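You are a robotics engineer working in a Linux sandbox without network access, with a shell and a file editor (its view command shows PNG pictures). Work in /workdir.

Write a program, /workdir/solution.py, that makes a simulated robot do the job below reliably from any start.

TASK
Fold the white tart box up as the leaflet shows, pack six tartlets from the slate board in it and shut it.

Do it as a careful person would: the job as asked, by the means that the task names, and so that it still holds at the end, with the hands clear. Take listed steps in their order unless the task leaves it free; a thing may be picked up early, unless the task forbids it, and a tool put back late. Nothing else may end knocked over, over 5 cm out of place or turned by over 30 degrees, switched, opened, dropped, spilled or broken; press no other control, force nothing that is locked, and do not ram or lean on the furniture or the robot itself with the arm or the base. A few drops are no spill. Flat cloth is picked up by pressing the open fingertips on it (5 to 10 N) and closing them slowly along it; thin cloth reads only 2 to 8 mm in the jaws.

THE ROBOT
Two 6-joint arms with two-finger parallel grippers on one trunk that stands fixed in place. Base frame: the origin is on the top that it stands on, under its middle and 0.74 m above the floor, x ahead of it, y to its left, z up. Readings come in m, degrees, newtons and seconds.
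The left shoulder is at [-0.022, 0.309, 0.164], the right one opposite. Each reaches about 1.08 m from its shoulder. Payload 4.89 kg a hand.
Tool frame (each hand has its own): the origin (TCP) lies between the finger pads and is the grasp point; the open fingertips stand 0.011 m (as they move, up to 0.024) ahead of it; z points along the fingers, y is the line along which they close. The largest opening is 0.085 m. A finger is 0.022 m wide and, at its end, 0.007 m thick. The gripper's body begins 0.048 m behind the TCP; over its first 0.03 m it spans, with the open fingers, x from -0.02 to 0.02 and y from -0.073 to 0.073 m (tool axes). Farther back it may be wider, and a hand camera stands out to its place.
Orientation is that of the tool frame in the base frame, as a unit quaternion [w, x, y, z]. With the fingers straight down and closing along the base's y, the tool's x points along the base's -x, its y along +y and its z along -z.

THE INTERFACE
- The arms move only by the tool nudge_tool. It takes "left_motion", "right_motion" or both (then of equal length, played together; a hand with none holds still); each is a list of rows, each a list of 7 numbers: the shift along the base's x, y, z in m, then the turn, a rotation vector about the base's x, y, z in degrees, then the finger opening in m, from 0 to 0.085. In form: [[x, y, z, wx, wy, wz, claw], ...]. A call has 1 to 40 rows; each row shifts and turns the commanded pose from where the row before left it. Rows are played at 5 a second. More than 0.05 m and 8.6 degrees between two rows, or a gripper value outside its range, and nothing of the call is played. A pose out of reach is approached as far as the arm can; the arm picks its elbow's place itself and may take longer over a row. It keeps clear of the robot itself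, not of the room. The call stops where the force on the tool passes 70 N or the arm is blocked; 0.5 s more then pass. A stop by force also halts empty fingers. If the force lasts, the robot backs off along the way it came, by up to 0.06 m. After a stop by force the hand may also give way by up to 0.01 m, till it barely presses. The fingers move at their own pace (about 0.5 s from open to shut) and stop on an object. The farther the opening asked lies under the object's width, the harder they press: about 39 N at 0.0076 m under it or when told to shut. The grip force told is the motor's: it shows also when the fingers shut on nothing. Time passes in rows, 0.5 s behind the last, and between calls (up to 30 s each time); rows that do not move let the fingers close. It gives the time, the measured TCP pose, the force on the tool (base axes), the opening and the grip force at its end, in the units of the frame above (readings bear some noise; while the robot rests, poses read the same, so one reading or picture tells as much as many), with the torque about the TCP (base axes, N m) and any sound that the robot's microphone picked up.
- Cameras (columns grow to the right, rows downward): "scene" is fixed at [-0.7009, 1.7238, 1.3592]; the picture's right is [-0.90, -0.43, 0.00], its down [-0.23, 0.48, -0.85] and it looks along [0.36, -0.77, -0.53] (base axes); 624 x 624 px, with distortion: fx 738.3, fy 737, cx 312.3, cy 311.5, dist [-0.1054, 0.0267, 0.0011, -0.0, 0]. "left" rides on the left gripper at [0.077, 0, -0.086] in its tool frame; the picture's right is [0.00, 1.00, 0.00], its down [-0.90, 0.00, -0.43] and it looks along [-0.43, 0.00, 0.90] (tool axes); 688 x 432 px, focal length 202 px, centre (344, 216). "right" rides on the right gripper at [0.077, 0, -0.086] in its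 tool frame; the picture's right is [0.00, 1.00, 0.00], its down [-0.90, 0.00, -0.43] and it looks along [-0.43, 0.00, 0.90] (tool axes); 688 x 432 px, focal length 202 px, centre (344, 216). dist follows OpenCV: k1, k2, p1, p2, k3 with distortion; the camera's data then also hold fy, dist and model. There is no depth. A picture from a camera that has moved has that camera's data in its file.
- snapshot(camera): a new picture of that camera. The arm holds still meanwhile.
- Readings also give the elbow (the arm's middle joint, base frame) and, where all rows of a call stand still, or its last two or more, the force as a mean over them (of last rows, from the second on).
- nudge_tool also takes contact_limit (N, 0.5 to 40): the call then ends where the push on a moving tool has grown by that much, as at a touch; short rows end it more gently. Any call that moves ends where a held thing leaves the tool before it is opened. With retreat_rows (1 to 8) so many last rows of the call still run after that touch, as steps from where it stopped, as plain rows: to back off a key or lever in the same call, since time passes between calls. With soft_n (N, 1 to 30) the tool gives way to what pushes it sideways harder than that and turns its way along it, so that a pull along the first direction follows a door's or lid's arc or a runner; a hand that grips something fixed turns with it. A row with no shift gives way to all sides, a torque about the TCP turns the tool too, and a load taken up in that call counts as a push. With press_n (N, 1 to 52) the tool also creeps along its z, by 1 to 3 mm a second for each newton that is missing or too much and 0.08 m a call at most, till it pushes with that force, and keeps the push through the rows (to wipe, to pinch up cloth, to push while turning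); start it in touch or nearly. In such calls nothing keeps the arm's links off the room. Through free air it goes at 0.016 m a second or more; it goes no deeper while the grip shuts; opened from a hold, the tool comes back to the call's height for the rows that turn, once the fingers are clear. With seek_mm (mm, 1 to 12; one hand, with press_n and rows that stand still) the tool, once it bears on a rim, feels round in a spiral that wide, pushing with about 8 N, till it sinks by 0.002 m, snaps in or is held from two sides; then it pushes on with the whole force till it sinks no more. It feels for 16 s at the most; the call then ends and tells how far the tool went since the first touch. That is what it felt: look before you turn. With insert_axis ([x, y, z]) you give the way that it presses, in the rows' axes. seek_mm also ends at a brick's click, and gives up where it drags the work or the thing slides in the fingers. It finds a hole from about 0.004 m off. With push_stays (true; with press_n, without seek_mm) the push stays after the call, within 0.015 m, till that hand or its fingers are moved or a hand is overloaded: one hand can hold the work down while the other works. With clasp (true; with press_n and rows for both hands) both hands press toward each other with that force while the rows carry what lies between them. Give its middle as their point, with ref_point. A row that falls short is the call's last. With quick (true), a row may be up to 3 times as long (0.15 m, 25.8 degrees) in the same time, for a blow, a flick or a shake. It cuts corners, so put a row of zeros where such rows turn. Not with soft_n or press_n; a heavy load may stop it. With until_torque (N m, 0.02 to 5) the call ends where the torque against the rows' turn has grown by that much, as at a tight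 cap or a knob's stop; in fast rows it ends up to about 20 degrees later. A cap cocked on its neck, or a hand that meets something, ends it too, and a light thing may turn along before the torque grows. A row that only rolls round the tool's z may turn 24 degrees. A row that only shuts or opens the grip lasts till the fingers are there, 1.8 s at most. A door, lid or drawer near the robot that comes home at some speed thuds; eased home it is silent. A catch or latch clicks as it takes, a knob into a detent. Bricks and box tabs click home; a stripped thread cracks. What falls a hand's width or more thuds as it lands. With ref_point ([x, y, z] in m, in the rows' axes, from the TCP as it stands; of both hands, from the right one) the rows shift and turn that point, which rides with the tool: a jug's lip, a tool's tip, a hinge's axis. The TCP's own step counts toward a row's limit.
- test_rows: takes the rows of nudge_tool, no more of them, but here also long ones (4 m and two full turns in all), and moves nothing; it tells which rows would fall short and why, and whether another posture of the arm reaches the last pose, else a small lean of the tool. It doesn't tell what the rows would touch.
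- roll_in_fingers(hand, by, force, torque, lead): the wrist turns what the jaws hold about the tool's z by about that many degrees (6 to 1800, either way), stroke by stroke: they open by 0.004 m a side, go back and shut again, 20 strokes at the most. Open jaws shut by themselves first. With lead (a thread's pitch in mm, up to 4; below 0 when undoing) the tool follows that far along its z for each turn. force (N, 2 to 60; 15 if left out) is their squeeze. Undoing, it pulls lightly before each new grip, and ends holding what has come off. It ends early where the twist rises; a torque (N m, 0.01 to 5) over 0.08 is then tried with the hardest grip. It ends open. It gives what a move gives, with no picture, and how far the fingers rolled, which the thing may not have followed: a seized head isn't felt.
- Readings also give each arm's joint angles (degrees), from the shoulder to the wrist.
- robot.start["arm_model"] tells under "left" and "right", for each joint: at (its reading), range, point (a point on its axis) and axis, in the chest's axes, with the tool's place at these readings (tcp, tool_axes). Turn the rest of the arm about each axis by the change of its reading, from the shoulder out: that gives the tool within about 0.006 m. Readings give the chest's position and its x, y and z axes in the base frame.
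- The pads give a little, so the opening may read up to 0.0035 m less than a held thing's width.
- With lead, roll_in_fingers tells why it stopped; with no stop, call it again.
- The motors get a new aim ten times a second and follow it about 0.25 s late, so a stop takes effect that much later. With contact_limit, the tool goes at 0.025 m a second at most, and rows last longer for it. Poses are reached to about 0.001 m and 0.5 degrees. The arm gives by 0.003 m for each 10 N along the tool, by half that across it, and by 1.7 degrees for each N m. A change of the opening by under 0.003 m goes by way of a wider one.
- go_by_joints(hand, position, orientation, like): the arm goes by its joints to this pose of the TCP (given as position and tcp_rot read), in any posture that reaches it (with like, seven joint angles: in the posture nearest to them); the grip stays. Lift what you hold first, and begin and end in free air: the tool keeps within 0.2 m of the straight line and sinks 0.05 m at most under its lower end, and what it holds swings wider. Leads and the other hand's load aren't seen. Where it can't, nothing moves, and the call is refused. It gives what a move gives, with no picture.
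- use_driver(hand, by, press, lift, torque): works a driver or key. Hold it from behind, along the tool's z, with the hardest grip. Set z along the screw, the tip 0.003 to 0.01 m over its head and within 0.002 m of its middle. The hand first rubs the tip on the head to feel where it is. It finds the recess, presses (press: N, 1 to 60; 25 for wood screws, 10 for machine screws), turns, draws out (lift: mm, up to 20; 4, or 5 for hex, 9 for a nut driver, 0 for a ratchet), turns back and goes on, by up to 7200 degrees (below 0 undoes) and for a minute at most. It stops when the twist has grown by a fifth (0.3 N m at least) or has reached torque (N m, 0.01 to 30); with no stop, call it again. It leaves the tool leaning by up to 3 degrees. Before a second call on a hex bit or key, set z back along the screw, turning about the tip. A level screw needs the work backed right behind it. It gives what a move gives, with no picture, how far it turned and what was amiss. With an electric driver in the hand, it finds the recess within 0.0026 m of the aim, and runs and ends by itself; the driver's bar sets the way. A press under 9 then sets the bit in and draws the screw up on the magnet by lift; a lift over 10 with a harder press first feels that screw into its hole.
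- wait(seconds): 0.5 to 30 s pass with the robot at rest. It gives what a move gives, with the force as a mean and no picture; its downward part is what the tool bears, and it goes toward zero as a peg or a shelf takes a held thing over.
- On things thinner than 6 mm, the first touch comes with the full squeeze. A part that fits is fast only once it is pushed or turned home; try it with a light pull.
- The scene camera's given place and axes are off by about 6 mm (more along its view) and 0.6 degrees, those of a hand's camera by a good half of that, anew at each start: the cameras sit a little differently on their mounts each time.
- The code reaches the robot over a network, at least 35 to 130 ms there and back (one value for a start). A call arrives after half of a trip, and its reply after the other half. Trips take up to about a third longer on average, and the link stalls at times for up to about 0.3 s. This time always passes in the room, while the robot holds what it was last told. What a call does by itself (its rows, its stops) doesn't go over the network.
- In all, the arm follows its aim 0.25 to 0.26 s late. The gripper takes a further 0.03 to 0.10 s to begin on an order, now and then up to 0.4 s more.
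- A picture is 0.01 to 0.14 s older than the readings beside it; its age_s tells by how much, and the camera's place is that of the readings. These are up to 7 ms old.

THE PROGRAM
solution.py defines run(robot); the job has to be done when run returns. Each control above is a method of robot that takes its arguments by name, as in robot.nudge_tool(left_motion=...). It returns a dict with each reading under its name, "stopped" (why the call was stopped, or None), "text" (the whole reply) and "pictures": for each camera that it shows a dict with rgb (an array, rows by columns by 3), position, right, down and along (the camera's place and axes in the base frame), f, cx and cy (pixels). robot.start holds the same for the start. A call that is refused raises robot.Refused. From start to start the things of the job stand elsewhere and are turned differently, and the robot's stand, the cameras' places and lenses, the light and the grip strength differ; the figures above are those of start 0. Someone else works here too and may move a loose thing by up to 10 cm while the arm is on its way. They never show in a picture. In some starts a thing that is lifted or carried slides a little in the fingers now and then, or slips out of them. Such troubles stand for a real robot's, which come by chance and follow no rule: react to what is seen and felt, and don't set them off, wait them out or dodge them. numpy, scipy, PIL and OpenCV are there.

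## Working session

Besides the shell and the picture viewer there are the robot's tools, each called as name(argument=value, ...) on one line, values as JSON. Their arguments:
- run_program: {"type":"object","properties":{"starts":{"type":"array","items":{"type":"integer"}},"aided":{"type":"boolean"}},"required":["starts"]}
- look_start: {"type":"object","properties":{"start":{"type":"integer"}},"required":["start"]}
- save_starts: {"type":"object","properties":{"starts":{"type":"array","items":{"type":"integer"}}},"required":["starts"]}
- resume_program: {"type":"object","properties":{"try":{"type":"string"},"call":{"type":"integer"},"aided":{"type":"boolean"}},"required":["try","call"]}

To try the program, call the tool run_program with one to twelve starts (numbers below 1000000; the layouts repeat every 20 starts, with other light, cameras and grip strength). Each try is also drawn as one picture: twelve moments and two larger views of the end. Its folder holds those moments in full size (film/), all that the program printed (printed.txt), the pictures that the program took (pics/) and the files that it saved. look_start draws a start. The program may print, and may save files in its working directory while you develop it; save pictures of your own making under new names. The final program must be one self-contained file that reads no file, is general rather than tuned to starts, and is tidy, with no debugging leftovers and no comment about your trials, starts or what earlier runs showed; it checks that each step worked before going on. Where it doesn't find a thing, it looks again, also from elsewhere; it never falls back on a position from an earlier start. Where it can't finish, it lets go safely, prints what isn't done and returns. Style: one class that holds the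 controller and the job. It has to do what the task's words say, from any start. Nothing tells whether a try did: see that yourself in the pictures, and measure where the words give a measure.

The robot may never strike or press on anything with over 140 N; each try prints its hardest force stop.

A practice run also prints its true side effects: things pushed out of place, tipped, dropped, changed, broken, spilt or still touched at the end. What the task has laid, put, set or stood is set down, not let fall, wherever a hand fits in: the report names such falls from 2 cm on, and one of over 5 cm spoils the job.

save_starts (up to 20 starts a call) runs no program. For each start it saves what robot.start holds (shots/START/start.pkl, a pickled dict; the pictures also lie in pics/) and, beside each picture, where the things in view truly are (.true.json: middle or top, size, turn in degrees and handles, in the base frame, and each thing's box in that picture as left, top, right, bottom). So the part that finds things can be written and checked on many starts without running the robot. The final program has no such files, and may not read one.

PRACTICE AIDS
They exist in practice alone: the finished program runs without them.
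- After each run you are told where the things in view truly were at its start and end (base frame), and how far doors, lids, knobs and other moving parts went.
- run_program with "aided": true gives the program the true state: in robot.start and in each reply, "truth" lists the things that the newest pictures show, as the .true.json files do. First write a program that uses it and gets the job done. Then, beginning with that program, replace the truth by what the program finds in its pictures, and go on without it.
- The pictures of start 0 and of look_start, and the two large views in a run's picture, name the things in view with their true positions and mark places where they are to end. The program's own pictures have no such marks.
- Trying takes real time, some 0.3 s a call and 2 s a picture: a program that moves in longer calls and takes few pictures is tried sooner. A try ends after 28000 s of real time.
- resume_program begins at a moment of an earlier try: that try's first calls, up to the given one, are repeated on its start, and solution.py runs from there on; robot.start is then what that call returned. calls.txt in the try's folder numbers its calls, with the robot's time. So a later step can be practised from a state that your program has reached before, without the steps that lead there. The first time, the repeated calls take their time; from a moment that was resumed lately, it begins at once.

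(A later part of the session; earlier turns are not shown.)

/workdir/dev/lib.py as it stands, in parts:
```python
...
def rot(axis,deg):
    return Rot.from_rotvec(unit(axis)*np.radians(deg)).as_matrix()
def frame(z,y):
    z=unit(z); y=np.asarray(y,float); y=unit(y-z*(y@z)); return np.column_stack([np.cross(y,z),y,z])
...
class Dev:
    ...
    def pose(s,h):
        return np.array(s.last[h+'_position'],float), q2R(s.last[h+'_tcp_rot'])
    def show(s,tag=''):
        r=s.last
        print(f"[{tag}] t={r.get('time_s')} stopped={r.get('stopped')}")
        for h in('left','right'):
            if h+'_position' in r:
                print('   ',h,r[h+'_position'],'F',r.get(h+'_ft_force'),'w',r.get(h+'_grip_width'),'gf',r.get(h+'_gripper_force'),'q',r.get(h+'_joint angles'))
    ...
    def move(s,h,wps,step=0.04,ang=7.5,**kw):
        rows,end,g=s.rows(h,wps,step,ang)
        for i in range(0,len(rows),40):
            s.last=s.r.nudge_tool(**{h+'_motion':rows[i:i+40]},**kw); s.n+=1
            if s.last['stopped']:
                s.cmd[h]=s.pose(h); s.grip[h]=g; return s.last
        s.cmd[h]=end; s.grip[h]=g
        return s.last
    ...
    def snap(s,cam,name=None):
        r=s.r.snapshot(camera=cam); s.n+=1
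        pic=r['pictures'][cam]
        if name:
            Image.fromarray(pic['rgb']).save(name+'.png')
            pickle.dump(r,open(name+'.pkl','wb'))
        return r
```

View /tmp/a.png

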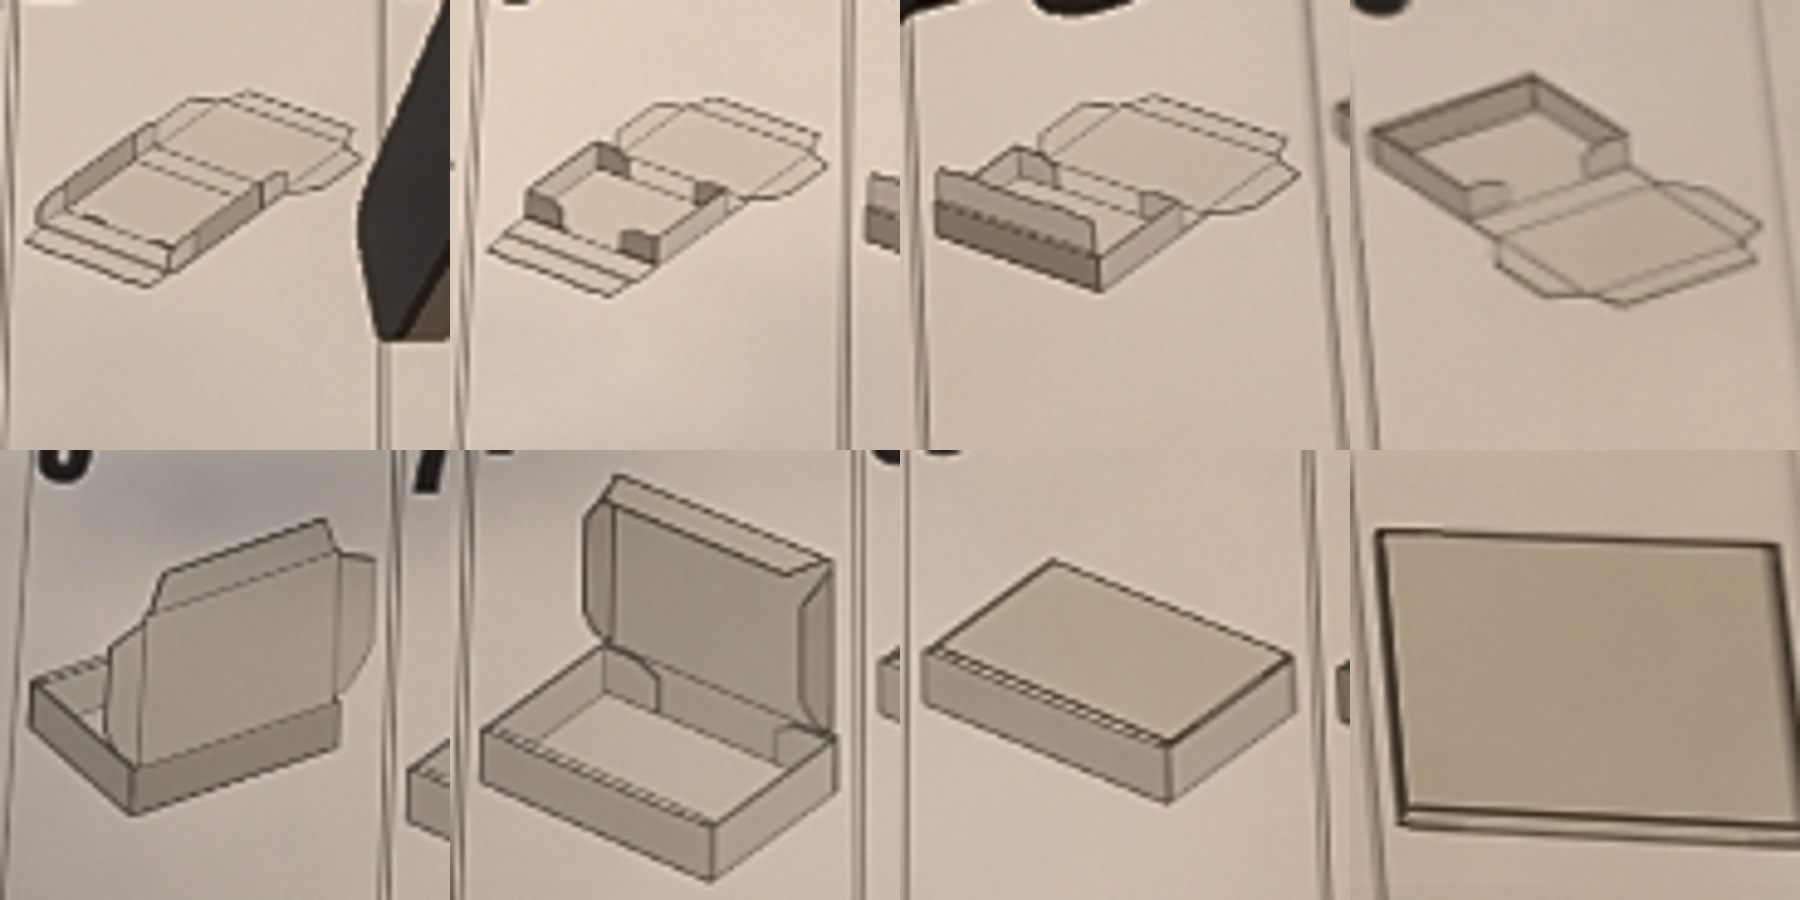

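```bash
cd /workdir; cat > dev/geo.py <<'EOF'
import json,numpy as np,collections
acc=collections.defaultdict(lambda: collections.defaultdict(list))
for i in range(20):
    T={}
    for c in ('scene','left','right'):
        for t in json.load(open(f'shots/{i}/pics/000_{c}.true.json'))['things']: T[t['name']]=t
    b=T['white tart box']; c=np.array(b['centre'][:2]); yaw=np.radians(b['yaw'])
    ax=[t for t in T.values() if 'axis' in t]
    R=np.array([[np.cos(yaw),-np.sin(yaw)],[np.sin(yaw),np.cos(yaw)]])
    for t in ax:
        for k in('centre','pivot'): acc[t['name']][k].append(R.T@(np.array(t[k][:2])-c))
        if 'handles' in t: acc[t['name']]['h'].append(R.T@(np.array(t['handles'][0][:2])-c))
for n,a in acc.items(): print(n,len(a['centre']),{k:np.round(np.mean(v,0)*1000,1).tolist() for k,v in a.items()})
EOF
python3 dev/geo.py
cat > solution.py <<'EOF'
import sys,os
sys.path.insert(0,'/workdir/dev')
from lib import *
def run(robot):
    d=Dev(robot)
    b=[t for t in robot.start['truth'] if t['name']=='white tart box'][0]
    c=np.array(b['centre']); print(b)
    R0=frame([0.0,0,-1],[0,1,0])
    R=rot([0,1,0],15)@R0
    d.move('right',[([0.45,-0.45,0.4],None,None)])
    d.move('left',[([0.35,0.1,0.33],None,None)])
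    for k,(x,y,z) in enumerate([(0.28,0.1,0.2),(0.26,0.22,0.2),(0.28,0.05,0.1),(0.28,0.2,0.1),(0.3,0.3,0.12)]):
        d.move('left',[([x,y,z],R,0.085)]); d.show()
        r=d.snap('left',f'v{k}')
        for t in r['truth']:
            if 'axis' in t: print(t)
EOF
```

```text
white tart box right front ear 11 {'centre': [128.8, -106.9], 'pivot': [129.6, -78.3], 'h': [124.6, -129.2]}
white tart box right side 8 {'centre': [129.0, -0.1], 'pivot': [106.3, -0.1]}
white tart box right back ear 5 {'centre': [129.0, 103.5], 'pivot': [129.8, 78.2], 'h': [124.5, 122.7]}
white tart box inner wall 9 {'centre': [-0.1, -155.4], 'pivot': [-0.0, -133.4], 'h': [-0.2, -169.6]}
white tart box wall top 9 {'centre': [-0.1, -130.0], 'pivot': [0.0, -126.7]}
white tart box front wall 9 {'centre': [-0.1, -104.2], 'pivot': [-0.0, -81.5]}
white tart box left front ear 4 {'centre': [-128.9, -107.0], 'pivot': [-129.7, -78.2], 'h': [-119.7, -128.9]}
white tart box left side 2 {'centre': [-128.9, -0.3], 'pivot': [-106.4, -0.4]}
white tart box left back ear 2 {'centre': [-129.9, 103.0], 'pivot': [-130.5, 77.4], 'h': [-120.5, 122.1]}
white tart box left lid wing 1 {'centre': [-120.6, 205.1], 'pivot': [-103.4, 202.6], 'h': [-133.2, 215.3]}
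white tart box back wall 1 {'centre': [-0.9, 104.3], 'pivot': [-0.7, 81.8]}
```

run_program(starts=[11], aided=true)

```text
start 11: the program ran to its end; ended at 11 s after 12 calls; force stops 0; side effects: none; picture: runs/003_start11/film.png
truly, at the start (base frame, m): white tart box middle [0.188, 0.133, 0.002], turned 9.0 degrees; white tart box inside top [0.188, 0.135, 0.003], turned 9.0 degrees; tartlet middle [0.079, -0.169, 0.021], turned -139.0 degrees; tartlet middle [0.121, -0.235, 0.021], turned 127.0 degrees; tartlet middle [0.23, -0.257, 0.021], turned 80.0 degrees; tartlet middle [0.188, -0.192, 0.021], turned 174.0 degrees; tartlet middle [0.146, -0.126, 0.021], turned -92.0 degrees; tart box leaflet middle [0.506, 0.109, 0.133], turned -94.0 degrees; white tart box right front ear middle [0.332, 0.047, 0.002], turned to -0.0 degrees (shut 90.0, open 0.0); white tart box inner wall middle [0.212, -0.02, 0.002], turned to 0.0 degrees (shut 90.0, open 0.0); white tart box wall top middle [0.208, 0.005, 0.002], turned to -0.0 degrees (shut 90.0, open 0.0); white tart box right side middle [0.316, 0.153, 0.002], turned to 0.0 degrees (shut 90.0, open 0.0); white tart box front wall middle [0.204, 0.03, 0.002], turned to -0.0 degrees (shut 90.0, open 0.0); slate board middle [0.154, -0.213, 0.006], turned 33.0 degrees
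truly, at the end (base frame, m): white tart box middle [0.188, 0.133, 0.002], turned 9.0 degrees; white tart box inside top [0.188, 0.135, 0.003], turned 9.0 degrees; tartlet middle [0.079, -0.169, 0.021], turned -139.0 degrees; tartlet middle [0.121, -0.235, 0.021], turned 127.0 degrees; tartlet middle [0.23, -0.257, 0.021], turned 80.0 degrees; tartlet middle [0.188, -0.192, 0.021], turned 174.0 degrees; tartlet middle [0.146, -0.126, 0.021], turned -92.0 degrees; white tart box right back ear middle [0.3, 0.255, 0.002], turned to 0.0 degrees (shut 90.0, open 0.0); white tart box right lid wing middle [0.275, 0.355, 0.002], turned to 0.0 degrees (shut 90.0, open 0.0); white tart box back wall middle [0.173, 0.236, 0.002], turned to -0.0 degrees (shut 90.0, open 0.0); white tart box right side middle [0.316, 0.153, 0.002], turned to 0.0 degrees (shut 90.0, open 0.0); white tart box lid middle [0.158, 0.334, 0.002], turned to 0.0 degrees (shut 90.0, open 0.0); white tart box lid flap middle [0.143, 0.428, 0.002], turned to 0.0 degrees (shut 90.0, open 0.0); tart box leaflet middle [0.506, 0.109, 0.133], turned -94.0 degrees; white tart box right front ear middle [0.332, 0.047, 0.002], turned to -0.0 degrees (shut 90.0, open 0.0); white tart box left lid wing middle [0.039, 0.319, 0.002], turned to 0.0 degrees (shut 90.0, open 0.0)
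truly, parts that move: white tart box right front ear turns from 90 (shut) to 0 (open) degrees: -0 at the start, -0 to -0 on the way, -0 at the end; white tart box inner wall turns from 90 (shut) to 0 (open) degrees: 0 at the start, 0 to 0 on the way, 0 at the end; white tart box wall top turns from 90 (shut) to 0 (open) degrees: -0 at the start, -0 to -0 on the way, -0 at the end; white tart box right side turns from 90 (shut) to 0 (open) degrees: 0 at the start, 0 to 0 on the way, 0 at the end; white tart box front wall turns from 90 (shut) to 0 (open) degrees: -0 at the start, -0 to -0 on the way, -0 at the end; white tart box right back ear turns from 90 (shut) to 0 (open) degrees: 0 at the start, 0 to 0 on the way, 0 at the end; white tart box back wall turns from 90 (shut) to 0 (open) degrees: -0 at the start, -0 to -0 on the way, -0 at the end; white tart box right lid wing turns from 90 (shut) to 0 (open) degrees: 0 at the start, 0 to 0 on the way, 0 at the end
n': [90.0, 0.0]}
{'name': 'white tart box lid', 'centre': [0.158, 0.334, 0.002], 'moves': 'turns', 'axis': [0.99, 0.15, 0.0], 'pivot': [0.169, 0.258, 0.002], 'now': 0.0, 'shut_open': [90.0, 0.0]}
{'name': 'white tart box front wall', 'centre': [0.204, 0.03, 0.002], 'moves': 'turns', 'axis': [-0.99, -0.15, 0.0], 'pivot': [0.2, 0.053, 0.002], 'now': -0.0, 'shut_open': [90.0, 0.0]}
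{'name': 'white tart box wall top', 'centre': [0.208, 0.005, 0.002], 'moves': 'turns', 'axis': [-0.99, -0.15, 0.0], 'pivot': [0.207, 0.008, 0.002], 'now': -0.0, 'shut_open': [90.0, 0.0]}
[] t=11.1 stopped=None
    left [0.299, 0.2972, 0.1208] F [0.0, 0.9, -0.3] w 0.0853 gf 0.1 q [-2.4, -20.3, 0.0, 138.0, 102.7, 90.3, -2.4]
    right [0.4511, -0.449, 0.4001] F [0.7, 0.7, -0.7] w 0.0854 gf 0.0 q [-24.2, -16.1, 0.0, 95.9, 79.9, 90.1, -24.2]
{'name': 'white tart box right back ear', 'centre': [0.3, 0.255, 0.002], 'handles': [[0.293, 0.273, 0.002]], 'moves': 'turns', 'axis': [0.99, 0.15, 0.0], 'pivot': [0.305, 0.23, 0.002], 'now': 0.0, 'shut_open': [90.0, 0.0]}
{'name': 'white tart box right lid wing', 'centre': [0.275, 0.355, 0.002], 'handles': [[0.285, 0.367, 0.002]], 'moves': 'turns', 'axis': [0.15, -0.99, 0.0], 'pivot': [0.258, 0.35, 0.002], 'now': 0.0, 'shut_open': [90.0, 0.0]}
{'name': 'white tart box back wall', 'centre': [0.173, 0.236, 0.002], 'moves': 'turns', 'axis': [0.99, 0.15, 0.0], 'pivot': [0.176, 0.214, 0.002], 'now': -0.0, 'shut_open': [90.0, 0.0]}
{'name': 'white tart box right side', 'centre': [0.316, 0.153, 0.002], 'moves': 'turns', 'axis': [0.15, -0.99, 0.0], 'pivot': [0.293, 0.149, 0.002], 'now': 0.0, 'shut_open': [90.0, 0.0]}
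{'name': 'white tart box lid', 'centre': [0.158, 0.334, 0.002], 'moves': 'turns', 'axis': [0.99, 0.15, 0.0], 'pivot': [0.169, 0.258, 0.002], 'now': 0.0, 'shut_open': [90.0, 0.0]}
{'name': 'white tart box lid flap', 'centre': [0.143, 0.428, 0.002], 'handles': [[0.142, 0.438, 0.002]], 'moves': 'turns', 'axis': [0.99, 0.15, 0.0], 'pivot': [0.146, 0.41, 0.002], 'now': 0.0, 'shut_open': [90.0, 0.0]}
{'name': 'white tart box right front ear', 'centre': [0.332, 0.047, 0.002], 'handles': [[0.331, 0.024, 0.002]], 'moves': 'turns', 'axis': [-0.99, -0.15, 0.0], 'pivot': [0.328, 0.075, 0.002], 'now': -0.0, 'shut_open': [90.0, 0.0]}
{'name': 'white tart box left lid wing', 'centre': [0.039, 0.319, 0.002], 'handles': [[0.026, 0.327, 0.002]], 'moves': 'turns', 'axis': [-0.15, 0.99, 0.0], 'pivot': [0.057, 0.319, 0.002], 'now': 0.0, 'shut_open': [90.0, 0.0]}
```

```bash
cd /workdir; cat >> dev/lib.py <<'EOF'

import cv2
def project(pic,P):
    d=np.asarray(P,float)-pic['position']
    x=d@pic['right'];y=d@pic['down'];z=d@pic['along']
    z=np.maximum(z,1e-4); x=x/z;y=y/z
    if 'dist' in pic:
        k1,k2,p1,p2,k3=pic['dist']; r2=x*x+y*y; k=1+k1*r2+k2*r2*r2+k3*r2**3
        x,y=x*k+2*p1*x*y+p2*(r2+2*x*x), y*k+p1*(r2+2*y*y)+2*p2*x*y
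    return np.stack([pic['cx']+pic['f']*x,pic['cy']+pic.get('fy',pic['f'])*y],-1)
def ortho(pic,c,yaw,ur,vr,z=0.003,res=0.0005):
    u=np.arange(ur[0],ur[1],res); v=np.arange(vr[1],vr[0],-res)
    U,V=np.meshgrid(u,v); cy,sy=np.cos(np.radians(yaw)),np.sin(np.radians(yaw))
    P=np.stack([c[0]+cy*U-sy*V,c[1]+sy*U+cy*V,np.full_like(U,z)],-1)
    m=project(pic,P).astype(np.float32)-0.5
    return cv2.remap(pic['rgb'],m[...,0],m[...,1],cv2.INTER_CUBIC)
EOF
cat > /tmp/o.py <<'EOF'
import sys; sys.path.insert(0,'/workdir/dev')
from lib import *
out=[]
for k in (0,1,4):
    r=pickle.load(open(f'runs/003_start11/v{k}.pkl','rb')); pic=r['pictures']['left']
    o=ortho(pic,(0.188,0.133),8.7,(-0.17,0.17),(-0.2,0.34),res=0.0005).copy()
    for u in range(-150,151,50):
        x=int((u+170)*2); cv2.line(o,(x,0),(x,12),(255,0,0),1); cv2.putText(o,str(u),(x-10,25),0,0.4,(255,0,0))
    for v in range(-200,341,20):
        y=int((340-v)*2); cv2.line(o,(0,y),(12,y),(255,0,0),1); cv2.putText(o,str(v),(14,y+4),0,0.4,(255,0,0))
    out.append(o)
Image.fromarray(np.hstack(out)).save('/tmp/a.png')
EOF
python3 /tmp/o.py
```

```text
(no output)
```

View /tmp/a.png

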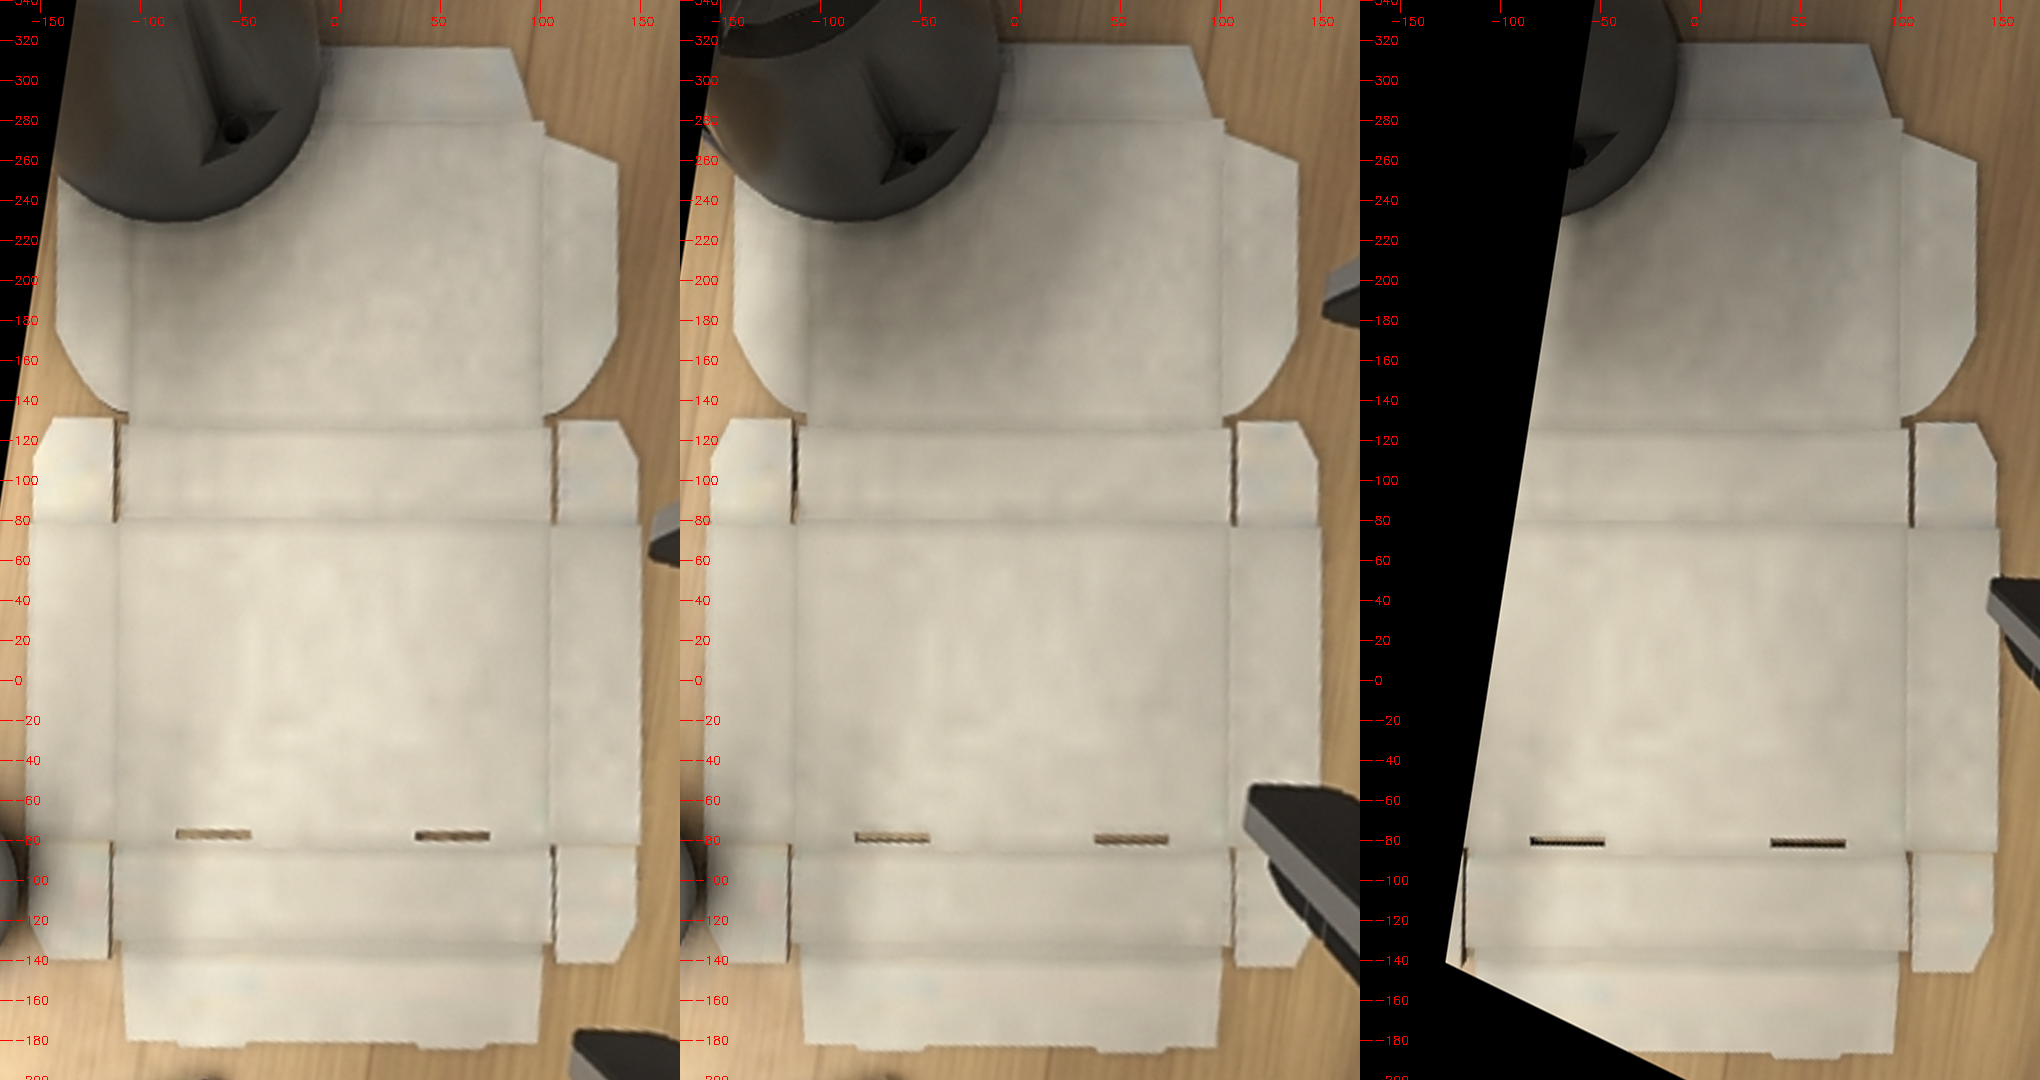

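```bash
cd /workdir; cat >> dev/lib.py <<'EOF'

SHORT={'right side':'RS','left side':'LS','right front ear':'RF','left front ear':'LF','right back ear':'RB','left back ear':'LB','front wall':'FW','wall top':'WT','inner wall':'IW','back wall':'BW','lid':'LID','lid flap':'FL','left lid wing':'LW','right lid wing':'RW'}
def tstr(r):
    o=[]
    for t in r.get('truth',[]):
        n=t['name']
        if n=='white tart box': o.insert(0,f"box{t['centre']} yaw{t['yaw']} tilt{t['tilt']}")
        elif 'now' in t: o.append(f"{SHORT.get(n[15:],n)}={t['now']:.0f}")
    return o[0]+' '+' '.join(sorted(o[1:])) if o else ''
def boxpose(r):
    b=[t for t in r['truth'] if t['name']=='white tart box'][0]
    return np.array([*b['centre'][:2],0.]), b['yaw']
def say(d,tag,h=None):
    r=d.last; s=f"[{tag}] t={r.get('time_s')}"
    if r.get('stopped'): s+=f" STOP({r['stopped'][:60]})"
    for hh in ([h] if h else ('left','right')):
        if hh+'_position' in r: s+=f" {hh[0]}:{r[hh+'_position']} F{r.get(hh+'_ft_force')} w{r.get(hh+'_grip_width')}"
    for k in r:
        if 'sound' in k or 'heard' in k or 'micro' in k: s+=f' {k}:{r[k]}'
    print(s,'|',tstr(r))
EOF
cat > solution.py <<'EOF'
import sys,os
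sys.path.insert(0,'/workdir/dev')
from lib import *
def run(robot):
    d=Dev(robot)
    c,yaw=boxpose(robot.start); B=rot([0,0,1],yaw)
    W=lambda u,v,z: c+B@np.array([u,v,z])
    R0=frame([0.0,0,-1],[0,1,0])
    d.move('left',[([0.35,0.1,0.33],None,None),([0.28,0.3,0.15],None,None)])
    d.snap('left')
    d.move('right',[([0.4,-0.3,0.35],None,None),([0.33,-0.1,0.1],None,None)])
    for w in (0.085,0.06,0.04,0.02,0.0):
        d.move('right',[([0.33,-0.1,0.035],None,w),(None,None,None,2)])
        r=d.move('right',[([0.33,-0.1,0.0],None,w,12)],contact_limit=3)
        say(d,f'touch {w}','right')
        if w==0.085: print(r['text'])
        d.last=robot.wait(seconds=0.5); say(d,'  wait','right')
    d.move('right',[([0.33,-0.1,0.1],None,0),(W(0,0,0.1),None,0),(W(0,0,0.035),None,0)])
    d.move('right',[(W(0,0,0.0),None,0,12)],contact_limit=3); say(d,'touch box','right')
    r=d.move('right',[(None,None,0,4)],press_n=8); say(d,'press','right'); print(r['text'])
    d.cmd['right']=d.pose('right')
    p=d.cmd['right'][0]
    r=d.move('right',[(p+[0.02,0,0],None,0,6)],press_n=8); say(d,'drag +x','right')
    r=d.move('right',[(p+[-0.02,0,0],None,0,8)],press_n=8); say(d,'drag -x','right')
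    r=d.move('right',[(p+[-0.06,0,0],None,0,8)],press_n=8); say(d,'drag -x','right')
    r=d.move('right',[(p+[-0.1,0,0],None,0,8)],press_n=8); say(d,'drag -x','right')
    d.snap('scene','s')
EOF
```

```text
(no output)
```

run_program(starts=[11], aided=true)

```text
start 11: the program ran to its end; ended at 44 s after 26 calls; force stops 0; side effects: tart box is still touched; picture: runs/004_start11/film.png
truly, at the start (base frame, m): white tart box middle [0.188, 0.133, 0.002], turned 9.0 degrees; white tart box inside top [0.188, 0.135, 0.003], turned 9.0 degrees; tartlet middle [0.079, -0.169, 0.021], turned -139.0 degrees; tartlet middle [0.121, -0.235, 0.021], turned 127.0 degrees; tartlet middle [0.23, -0.257, 0.021], turned 80.0 degrees; tartlet middle [0.188, -0.192, 0.021], turned 174.0 degrees; tartlet middle [0.146, -0.126, 0.021], turned -92.0 degrees; tart box leaflet middle [0.506, 0.109, 0.133], turned -94.0 degrees; white tart box right front ear middle [0.332, 0.047, 0.002], turned to -0.0 degrees (shut 90.0, open 0.0); white tart box inner wall middle [0.212, -0.02, 0.002], turned to 0.0 degrees (shut 90.0, open 0.0); white tart box wall top middle [0.208, 0.005, 0.002], turned to -0.0 degrees (shut 90.0, open 0.0); white tart box right side middle [0.316, 0.153, 0.002], turned to 0.0 degrees (shut 90.0, open 0.0); white tart box front wall middle [0.204, 0.03, 0.002], turned to -0.0 degrees (shut 90.0, open 0.0); slate board middle [0.154, -0.213, 0.006], turned 33.0 degrees
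truly, at the end (base frame, m): white tart box middle [0.133, 0.138, 0.002], turned 7.0 degrees; tartlet middle [0.163, -0.3, 0.021], turned 33.0 degrees; white tart box inside top [0.132, 0.14, 0.003], turned 7.0 degrees; tartlet middle [0.079, -0.169, 0.021], turned -139.0 degrees; tartlet middle [0.121, -0.235, 0.021], turned 127.0 degrees; tartlet middle [0.23, -0.257, 0.021], turned 80.0 degrees; tartlet middle [0.188, -0.192, 0.021], turned 174.0 degrees; tartlet middle [0.146, -0.126, 0.021], turned -92.0 degrees; white tart box left side middle [0.004, 0.124, 0.002], turned to 0.1 degrees (shut 90.0, open 0.0); white tart box front wall middle [0.144, 0.035, 0.002], turned to 0.0 degrees (shut 90.0, open 0.0); white tart box back wall middle [0.121, 0.242, 0.002], turned to 0.0 degrees (shut 90.0, open 0.0); white tart box left front ear middle [0.017, 0.018, 0.002], turned to 0.0 degrees (shut 90.0, open 0.0); white tart box left back ear middle [-0.007, 0.227, 0.002], turned to 0.1 degrees (shut 90.0, open 0.0); white tart box wall top middle [0.147, 0.009, 0.002], turned to -0.0 degrees (shut 90.0, open 0.0); white tart box right back ear middle [0.249, 0.256, 0.002], turned to 0.1 degrees (shut 90.0, open 0.0); white tart box inner wall middle [0.15, -0.016, 0.002], turned to -0.0 degrees (shut 90.0, open 0.0)
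truly, parts that move: white tart box right front ear turns from 90 (shut) to 0 (open) degrees: -0 at the start, -0 to -0 on the way, -0 at the end; white tart box inner wall turns from 90 (shut) to 0 (open) degrees: 0 at the start, 0 to 0 on the way, -0 at the end; white tart box wall top turns from 90 (shut) to 0 (open) degrees: -0 at the start, -0 to -0 on the way, -0 at the end; white tart box right side turns from 90 (shut) to 0 (open) degrees: 0 at the start, 0 to 0.1 on the way, 0.1 at the end; white tart box front wall turns from 90 (shut) to 0 (open) degrees: -0 at the start, -0 to -0 on the way, 0 at the end; white tart box right back ear turns from 90 (shut) to 0 (open) degrees: 0 at the start, 0 to 0.1 on the way, 0.1 at the end; white tart box right lid wing turns from 90 (shut) to 0 (open) degrees: 0 at the start, 0 to 0 on the way, 0 at the end; white tart box back wall turns from 90 (shut) to 0 (open) degrees: -0 at the start, -0 to -0 on the way, 0 at the end
] w0.02 | box[0.188, 0.133, 0.002] yaw9.0 tilt0 BW=-0 FW=-0 IW=0 LID=0 RB=0 RF=-0 RW=0 WT=-0
[  wait] t=24.9 r:[0.3292, -0.0997, 0.0242] F[-0.5, 0.4, -0.6] w0.0204 | box[0.188, 0.133, 0.002] yaw9.0 tilt0 BW=-0 FW=-0 IW=0 LID=0 RB=0 RF=-0 RW=0 WT=-0
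[touch 0.0] t=28.0 STOP(stopped in row 6 (right hand): the force on the tool changed) r:[0.3302, -0.0992, 0.0239] F[-0.4, 0.0, 0.2] w0.0 | box[0.188, 0.133, 0.002] yaw9.0 tilt0 BW=-0 FW=-0 IW=0 LID=0 RB=0 RF=-0 RW=0 WT=-0
[  wait] t=29.1 r:[0.3302, -0.0993, 0.0238] F[0.3, 0.5, 0.2] w0.0 | box[0.188, 0.133, 0.002] yaw9.0 tilt0 BW=-0 FW=-0 IW=0 LID=0 RB=0 RF=-0 RW=0 WT=-0
[touch box] t=33.6 STOP(stopped in row 5 (right hand): the force on the tool changed) r:[0.1862, 0.1318, 0.027] F[0.5, 0.3, 0.7] w0.0 | box[0.188, 0.133, 0.002] yaw9.0 tilt0 BW=0 FW=0 IW=-0 LB=0 LS=0 RB=0 RS=0 RW=0 WT=-0
[press] t=35.0 r:[0.1866, 0.1319, 0.0268] F[-1.5, -3.0, 8.1] w0.0 | box[0.189, 0.133, 0.002] yaw9.0 tilt0 BW=0 FW=0 IW=-0 LB=0 LS=0 RB=0 RS=0 RW=0 WT=-0
time_s: 35.0
left_position: [0.2782, 0.2991, 0.1518]
left_tcp_rot: [0.0, 0.0, 1.0, 0.0]
left_ft_force: [-0.3, 0.1, 0.2]
left_mean force: [0.06, -0.1, 0.01]
left_wrist_torque: [0.0, 0.01, -0.01]
left_grip_width: 0.0853
left_gripper_force: 0.0
left_joint angles: [-3.5, -39.2, 0.0, 143.9, 104.7, 90.0, -3.5]
left_elbow: [-0.2079, 0.3932, 0.4919]
right_position: [0.1866, 0.1319, 0.0268]
right_tcp_rot: [0.0, -0.001, 1.0, 0.0]
right_ft_force: [-1.5, -3.0, 8.1]
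right_mean force: [-1.78, -1.85, 7.69]
right_wrist_torque: [-0.02, 0.05, 0.04]
right_grip_width: 0.0
right_gripper_force: 33.4
right_joint angles: [63.4, 24.7, 0.0, 111.2, 135.9, 90.0, 63.3]
right_elbow: [0.1295, -0.256, 0.5496]
right joints allow a turn about the tool's z of: [110.0, -230.0]
chest position: [0.0001, 0.0001, 0.1639]
chest axes: [[1.0, 0.0, 0.0], [0.0, 1.0, 0.0], [0.0, 0.0, 1.0]]
head pan, tilt: [-8.2, 71.4]
[drag +x] t=36.8 r:[0.2061, 0.1317, 0.0268] F[-1.4, -0.3, 6.7] w0.0 | box[0.198, 0.135, 0.002] yaw9.0 tilt0 BW=0 FW=0 IW=-0 LS=0 RB=0 RF=-0 RS=0 RW=0 WT=-0
[drag -x] t=39.0 r:[0.1674, 0.1314, 0.0268] F[2.4, -1.7, 8.7] w0.0 | box[0.178, 0.136, 0.002] yaw8.0 tilt0 BW=0 FW=0 IW=-0 LB=0 LF=0 LS=0 RB=0 RS=0 WT=-0
[drag -x] t=41.2 r:[0.1269, 0.1313, 0.0268] F[2.8, -0.1, 6.9] w0.0 | box[0.154, 0.137, 0.002] yaw7.0 tilt0 BW=0 FW=0 IW=-0 LB=0 LF=0 LS=0 RB=0 RS=0 WT=-0
[drag -x] t=43.5 r:[0.0882, 0.1317, 0.0266] F[3.9, -0.8, 8.9] w0.0 | box[0.133, 0.138, 0.002] yaw7.0 tilt0 BW=0 FW=0 IW=-0 LB=0 LF=0 LS=0 RB=0 RW=0 WT=-0
```

```bash
cd /workdir; cat $(ls -d runs/* | tail -1)/printed.txt | grep -v "^left_\|^chest\|^right_[etj]" | cut -c1-250
```

```text
[touch 0.085] t=11.1 STOP(stopped in row 10 (right hand): the force on the tool change) r:[0.3297, -0.0993, 0.0109] F[-0.4, 0.4, 0.7] w0.0854 | box[0.188, 0.133, 0.002] yaw9.0 tilt0 BW=-0 FW=-0 IW=0 LID=0 RB=0 RF=-0 RW=0 WT=-0
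time_s: 11.1
right_position: [0.3297, -0.0993, 0.0109]
right_ft_force: [-0.4, 0.4, 0.7]
right_wrist_torque: [0.02, -0.01, 0.0]
right_grip_width: 0.0854
right_gripper_force: 0.5
right joints allow a turn about the tool's z of: [140.0, -200.0]
head pan, tilt: [-8.2, 71.4]
stopped in row 10 (right hand): the force on the tool changed by as much as was asked; the commanded pose now lies on the row's line, as far along as the tool got
[  wait] t=12.2 r:[0.3297, -0.0993, 0.0109] F[0.5, 1.0, 0.2] w0.0854 | box[0.188, 0.133, 0.002] yaw9.0 tilt0 BW=-0 FW=-0 IW=0 LID=0 RB=0 RF=-0 RW=0 WT=-0
[touch 0.06] t=15.6 STOP(stopped in row 8 (right hand): the force on the tool changed) r:[0.3304, -0.1015, 0.019] F[0.0, 0.1, 0.2] w0.0603 | box[0.188, 0.133, 0.002] yaw9.0 tilt0 BW=-0 FW=-0 IW=0 LID=0 RB=0 RF=-0 RW=0 WT=-0
[  wait] t=16.8 r:[0.3304, -0.1015, 0.019] F[0.2, -0.1, 0.4] w0.0603 | box[0.188, 0.133, 0.002] yaw9.0 tilt0 BW=-0 FW=-0 IW=0 LID=0 RB=0 RF=-0 RW=0 WT=-0
[touch 0.04] t=19.8 STOP(stopped in row 6 (right hand): the force on the tool changed) r:[0.33, -0.0994, 0.0225] F[-0.3, 0.3, 1.8] w0.0397 | box[0.188, 0.133, 0.002] yaw9.0 tilt0 BW=-0 FW=-0 IW=0 LID=0 RB=0 RF=-0 RW=0 WT=-0
[  wait] t=21.0 r:[0.3299, -0.0994, 0.0225] F[-0.1, -0.2, 0.5] w0.0397 | box[0.188, 0.133, 0.002] yaw9.0 tilt0 BW=-0 FW=-0 IW=0 LID=0 RB=0 RF=-0 RW=0 WT=-0
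[touch 0.02] t=23.8 STOP(stopped in row 5 (right hand): the force on the tool changed) r:[0.3292, -0.0997, 0.0242] F[0.1, -0.3, 0.6] w0.02 | box[0.188, 0.133, 0.002] yaw9.0 tilt0 BW=-0 FW=-0 IW=0 LID=0 RB=0 RF=-0 RW=0 WT=-0
[  wait] t=24.9 r:[0.3292, -0.0997, 0.0242] F[-0.5, 0.4, -0.6] w0.0204 | box[0.188, 0.133, 0.002] yaw9.0 tilt0 BW=-0 FW=-0 IW=0 LID=0 RB=0 RF=-0 RW=0 WT=-0
[touch 0.0] t=28.0 STOP(stopped in row 6 (right hand): the force on the tool changed) r:[0.3302, -0.0992, 0.0239] F[-0.4, 0.0, 0.2] w0.0 | box[0.188, 0.133, 0.002] yaw9.0 tilt0 BW=-0 FW=-0 IW=0 LID=0 RB=0 RF=-0 RW=0 WT=-0
[  wait] t=29.1 r:[0.3302, -0.0993, 0.0238] F[0.3, 0.5, 0.2] w0.0 | box[0.188, 0.133, 0.002] yaw9.0 tilt0 BW=-0 FW=-0 IW=0 LID=0 RB=0 RF=-0 RW=0 WT=-0
[touch box] t=33.6 STOP(stopped in row 5 (right hand): the force on the tool changed) r:[0.1862, 0.1318, 0.027] F[0.5, 0.3, 0.7] w0.0 | box[0.188, 0.133, 0.002] yaw9.0 tilt0 BW=0 FW=0 IW=-0 LB=0 LS=0 RB=0 RS=0 RW=0 WT=-0
[press] t=35.0 r:[0.1866, 0.1319, 0.0268] F[-1.5, -3.0, 8.1] w0.0 | box[0.189, 0.133, 0.002] yaw9.0 tilt0 BW=0 FW=0 IW=-0 LB=0 LS=0 RB=0 RS=0 RW=0 WT=-0
time_s: 35.0
right_position: [0.1866, 0.1319, 0.0268]
right_ft_force: [-1.5, -3.0, 8.1]
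right_mean force: [-1.78, -1.85, 7.69]
right_wrist_torque: [-0.02, 0.05, 0.04]
right_grip_width: 0.0
right_gripper_force: 33.4
right joints allow a turn about the tool's z of: [110.0, -230.0]
head pan, tilt: [-8.2, 71.4]
[drag +x] t=36.8 r:[0.2061, 0.1317, 0.0268] F[-1.4, -0.3, 6.7] w0.0 | box[0.198, 0.135, 0.002] yaw9.0 tilt0 BW=0 FW=0 IW=-0 LS=0 RB=0 RF=-0 RS=0 RW=0 WT=-0
[drag -x] t=39.0 r:[0.1674, 0.1314, 0.0268] F[2.4, -1.7, 8.7] w0.0 | box[0.178, 0.136, 0.002] yaw8.0 tilt0 BW=0 FW=0 IW=-0 LB=0 LF=0 LS=0 RB=0 RS=0 WT=-0
[drag -x] t=41.2 r:[0.1269, 0.1313, 0.0268] F[2.8, -0.1, 6.9] w0.0 | box[0.154, 0.137, 0.002] yaw7.0 tilt0 BW=0 FW=0 IW=-0 LB=0 LF=0 LS=0 RB=0 RS=0 WT=-0
[drag -x] t=43.5 r:[0.0882, 0.1317, 0.0266] F[3.9, -0.8, 8.9] w0.0 | box[0.133, 0.138, 0.002] yaw7.0 tilt0 BW=0 FW=0 IW=-0 LB=0 LF=0 LS=0 RB=0 RW=0 WT=-0
```

```bash
cd /workdir; cat >> dev/lib.py <<'EOF'

def tipdepth(w): return float(np.interp(w,[0,0.02,0.04,0.06,0.085],[0.024,0.0242,0.0225,0.019,0.011]))
EOF
cat > solution.py <<'EOF'
import sys,os
sys.path.insert(0,'/workdir/dev')
from lib import *
def run(robot):
    d=Dev(robot)
    c,yaw=boxpose(robot.start); yaw=8.7; B=rot([0,0,1],yaw)
    W=lambda u,v,z: c+B@np.array([u,v,z])
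    U,V,Z=B.T
    R0=frame([0.0,0,-1],[0,1,0])
    d.move('left',[([0.35,0.1,0.33],None,None),([0.28,0.3,0.15],None,None)])
    # right holds, tilted toward -y
    Rr=rot(U,25)@frame(-Z,V)
    d.move('right',[([0.4,-0.3,0.35],None,None),([0.33,-0.1,0.1],None,0),(W(0,-0.05,0.1),Rr,0),(W(0,-0.05,0.035),None,0)])
    d.move('right',[(W(0,-0.05,0.0),None,0,12)],contact_limit=3); say(d,'touch box','right')
    r=d.move('right',[(None,None,0,4)],press_n=25,push_stays=True,insert_axis=[0,0,-1]); say(d,'press','right')
    # left: finger B = +y finger along +U
    R=rot(V,6)@frame(-Z,U)
    off=np.array([0,0.0425,0.011])
    P=lambda u,v,z,R=R: W(u,v,z)-R@off
    d.move('left',[(P(0.16,0.03,0.06),R,0.085),(P(0.16,0.03,0.008),R,0.085)])
    d.snap('left','a')
    d.move('left',[(P(0.16,0.03,-0.005),R,0.085,8)],contact_limit=3); say(d,'table','left')
    tip=B.T@(d.pose('left')[0]+R@off-c); print(tip); z0=tip[2]+0.0003
    d.move('left',[(P(0.16,0.03,z0),R,0.085)])
    d.move('left',[(P(0.145,0.03,z0),R,0.085,12)],contact_limit=3); say(d,'edge','left')
    tip=B.T@(d.pose('left')[0]+R@off-c); print(tip); u0=tip[0]
    rad=u0-0.1065-0.001
    for a in (0,3,6,10,20,30):
        d.move('left',[(P(0.1065+rad*np.cos(np.radians(a)),0.03,z0+rad*np.sin(np.radians(a))),R,0.085,2),(None,None,None,3)]); say(d,f'arc {a}','left'); print(d.last['left_mean force'])
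    d.snap('left','b'); say(d,'end')
EOF
```

```text
(no output)
```

run_program(starts=[11], aided=true)

```text
start 11: the program ran to its end; ended at 29 s after 16 calls; force stops 0; side effects: tart box is still touched; picture: runs/005_start11/film.png
truly, at the start (base frame, m): white tart box middle [0.188, 0.133, 0.002], turned 9.0 degrees; white tart box inside top [0.188, 0.135, 0.003], turned 9.0 degrees; tartlet middle [0.079, -0.169, 0.021], turned -139.0 degrees; tartlet middle [0.121, -0.235, 0.021], turned 127.0 degrees; tartlet middle [0.23, -0.257, 0.021], turned 80.0 degrees; tartlet middle [0.188, -0.192, 0.021], turned 174.0 degrees; tartlet middle [0.146, -0.126, 0.021], turned -92.0 degrees; tart box leaflet middle [0.506, 0.109, 0.133], turned -94.0 degrees; white tart box right front ear middle [0.332, 0.047, 0.002], turned to -0.0 degrees (shut 90.0, open 0.0); white tart box inner wall middle [0.212, -0.02, 0.002], turned to 0.0 degrees (shut 90.0, open 0.0); white tart box wall top middle [0.208, 0.005, 0.002], turned to -0.0 degrees (shut 90.0, open 0.0); white tart box right side middle [0.316, 0.153, 0.002], turned to 0.0 degrees (shut 90.0, open 0.0); white tart box front wall middle [0.204, 0.03, 0.002], turned to -0.0 degrees (shut 90.0, open 0.0); slate board middle [0.154, -0.213, 0.006], turned 33.0 degrees
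truly, at the end (base frame, m): white tart box middle [0.189, 0.134, 0.002], turned 9.0 degrees; tartlet middle [0.163, -0.3, 0.021], turned 33.0 degrees; white tart box inside top [0.188, 0.135, 0.003], turned 9.0 degrees; tartlet middle [0.079, -0.169, 0.021], turned -139.0 degrees; tartlet middle [0.121, -0.235, 0.021], turned 127.0 degrees; tartlet middle [0.23, -0.257, 0.021], turned 80.0 degrees; tartlet middle [0.188, -0.192, 0.021], turned 174.0 degrees; tartlet middle [0.146, -0.126, 0.021], turned -92.0 degrees; white tart box right side middle [0.316, 0.153, 0.002], turned to 0.0 degrees (shut 90.0, open 0.0); white tart box front wall middle [0.204, 0.031, 0.002], turned to 0.0 degrees (shut 90.0, open 0.0); white tart box wall top middle [0.208, 0.005, 0.002], turned to -0.0 degrees (shut 90.0, open 0.0); white tart box right back ear middle [0.3, 0.256, 0.002], turned to 0.0 degrees (shut 90.0, open 0.0); white tart box inner wall middle [0.212, -0.02, 0.002], turned to -0.0 degrees (shut 90.0, open 0.0); white tart box back wall middle [0.173, 0.237, 0.002], turned to 0.0 degrees (shut 90.0, open 0.0); white tart box left side middle [0.061, 0.114, 0.002], turned to 0.0 degrees (shut 90.0, open 0.0); white tart box left front ear middle [0.077, 0.009, 0.002], turned to 0.0 degrees (shut 90.0, open 0.0)
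truly, parts that move: white tart box right front ear turns from 90 (shut) to 0 (open) degrees: -0 at the start, -0 to -0 on the way, 0 at the end; white tart box inner wall turns from 90 (shut) to 0 (open) degrees: 0 at the start, 0 to 0 on the way, -0 at the end; white tart box wall top turns from 90 (shut) to 0 (open) degrees: -0 at the start, -0 to -0 on the way, -0 at the end; white tart box right side turns from 90 (shut) to 0 (open) degrees: 0 at the start, 0 to 0 on the way, 0 at the end; white tart box front wall turns from 90 (shut) to 0 (open) degrees: -0 at the start, -0 to -0 on the way, 0 at the end; white tart box right back ear turns from 90 (shut) to 0 (open) degrees: 0 at the start, 0 to 0 on the way, 0 at the end; white tart box right lid wing turns from 90 (shut) to 0 (open) degrees: 0 at the start, 0 to 0 on the way, 0 at the end; white tart box back wall turns from 90 (shut) to 0 (open) degrees: -0 at the start, -0 to -0 on the way, 0 at the end
[touch box] t=10.2 STOP(stopped in row 5 (right hand): the force on the tool changed) r:[0.1947, 0.0848, 0.0264] F[0.6, 0.0, 0.7] w0.0001 | box[0.188, 0.133, 0.002] yaw9.0 tilt0 BW=0 FW=0 IW=-0 LF=0 LS=0 RB=0 RF=0 RS=0 WT=-0
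[press] t=11.6 r:[0.1947, 0.0846, 0.0246] F[-5.0, -5.0, 26.2] w0.0001 | box[0.188, 0.133, 0.002] yaw9.0 tilt0 BW=0 FW=0 IW=-0 LF=0 LS=0 RB=0 RF=0 RS=0 WT=-0
[table] t=17.3 STOP(stopped in row 8 (left hand): the force on the tool changed ) l:[0.2995, 0.1785, 0.0156] F[-0.5, 0.4, -0.1] w0.0853 | box[0.189, 0.134, 0.002] yaw9.0 tilt0 BW=0 FW=0 IW=-0 LF=0 LS=0 RB=0 RF=0 RS=0 WT=-0
[0.1582 0.0281 0.0002]
[edge] t=19.4 STOP(stopped in row 4 (left hand): the force on the tool changed ) l:[0.2982, 0.1807, 0.0157] F[-0.1, 0.7, -0.3] w0.0853 | box[0.189, 0.134, 0.002] yaw9.0 tilt0 BW=0 FW=0 IW=-0 LF=0 LS=0 RB=0 RF=0 RS=0 WT=-0
[0.1573 0.0305 0.0003]
[arc 0] t=21.0 l:[0.2973, 0.1802, 0.0165] F[0.1, -0.1, 0.2] w0.0853 | box[0.189, 0.134, 0.002] yaw9.0 tilt0 BW=0 FW=0 IW=-0 LF=0 LS=0 RB=0 RF=0 RS=0 WT=-0
[-0.05, -0.07, 0.02]
[arc 3] t=22.6 l:[0.2974, 0.1802, 0.0185] F[0.0, 0.9, -1.0] w0.0853 | box[0.189, 0.134, 0.002] yaw9.0 tilt0 BW=0 FW=0 IW=-0 LF=0 LS=0 RB=0 RF=0 RS=0 WT=-0
[0.11, -0.04, -0.15]
[arc 6] t=24.4 l:[0.2967, 0.1804, 0.0202] F[-0.2, 0.6, 0.1] w0.0853 | box[0.189, 0.134, 0.002] yaw9.0 tilt0 BW=0 FW=0 IW=-0 LF=0 LS=0 RB=0 RF=0 RS=0 WT=-0
[0.03, 0.11, -0.17]
[arc 10] t=26.0 l:[0.2966, 0.1805, 0.0243] F[0.0, -1.4, 0.3] w0.0853 | box[0.189, 0.134, 0.002] yaw9.0 tilt0 BW=0 FW=0 IW=-0 LF=0 LS=0 RB=0 RF=0 RS=0 WT=-0
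[0.03, 0.11, 0.09]
[arc 20] t=27.6 l:[0.295, 0.1798, 0.0336] F[-1.7, 0.0, -1.2] w0.0853 | box[0.189, 0.134, 0.002] yaw9.0 tilt0 BW=0 FW=0 IW=-0 LF=0 LS=0 RB=0 RF=0 RS=0 WT=-0
[0.11, 0.06, 0.07]
[arc 30] t=29.2 l:[0.2909, 0.1794, 0.0404] F[-0.2, -0.4, 1.1] w0.0853 | box[0.189, 0.134, 0.002] yaw9.0 tilt0 BW=0 FW=0 IW=-0 LF=0 LS=0 RB=0 RF=0 RS=0 WT=-0
[-0.18, 0.15, -0.25]
[end] t=29.2 l:[0.2909, 0.1794, 0.0404] F[-0.2, -0.4, 1.1] w0.0853 r:[0.195, 0.0849, 0.0245] F[-2.1, -3.4, 26.0] w0.0001 | box[0.189, 0.134, 0.002] yaw9.0 tilt0 BW=0 FW=0 IW=-0 LF=0 LS=0 RB=0 RF=0 RS=0 WT=-0
```

```bash
cd /workdir; cat > solution.py <<'EOF'
import sys,os
sys.path.insert(0,'/workdir/dev')
from lib import *
def run(robot):
    d=Dev(robot)
    c,yaw=np.array([0.1885,0.1335,0]),8.7; B=rot([0,0,1],yaw)
    W=lambda u,v,z: c+B@np.array([u,v,z])
    U,V,Z=B.T
    R=rot(V,6)@frame(-Z,U)
    d.cmd['left']=(d.cmd['left'][0],R)
    off=np.array([0,0.0425,0.011])
    P=lambda u,v,z,R=R: W(u,v,z)-R@off
    def tip():
        p,Rm=d.pose('left'); return np.round((B.T@(p+Rm@off-c))*1000,1)
    def tell(tag): print(tag,tip(),d.last.get('left_mean force'),d.last['left_grip_width'],d.last['stopped'] and 'STOP',tstr(d.last))
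    tell('start')
    d.move('left',[(P(0.158,0.03,0.0012),R,0.085)]); tell('up')
    d.move('left',[(P(0.145,0.03,0.0012),R,0.085,12)],contact_limit=3); tell('edge')
    u0,_,z0=tip()/1000
    rad=u0-0.1065-0.001
    for a in (0,3,6,10,20,30):
        d.move('left',[(P(0.1065+rad*np.cos(np.radians(a)),0.03,z0+rad*np.sin(np.radians(a))),R,0.085,2),(None,None,None,3)]); tell(f'arc {a}')
    d.snap('left','b')
EOF
cat runs/005_start11/calls.txt | head -12 | tr '\n' ';'
```

```text
1 3.2 s nudge_tool;2 8.6 s nudge_tool;3 10.2 s nudge_tool;4 11.6 s nudge_tool;5 14.8 s nudge_tool;6 14.9 s snapshot;7 17.3 s nudge_tool;8 18.1 s nudge_tool;9 19.4 s nudge_tool;10 21.0 s nudge_tool;11 22.6 s nudge_tool;12 24.4 s nudge_tool;
```

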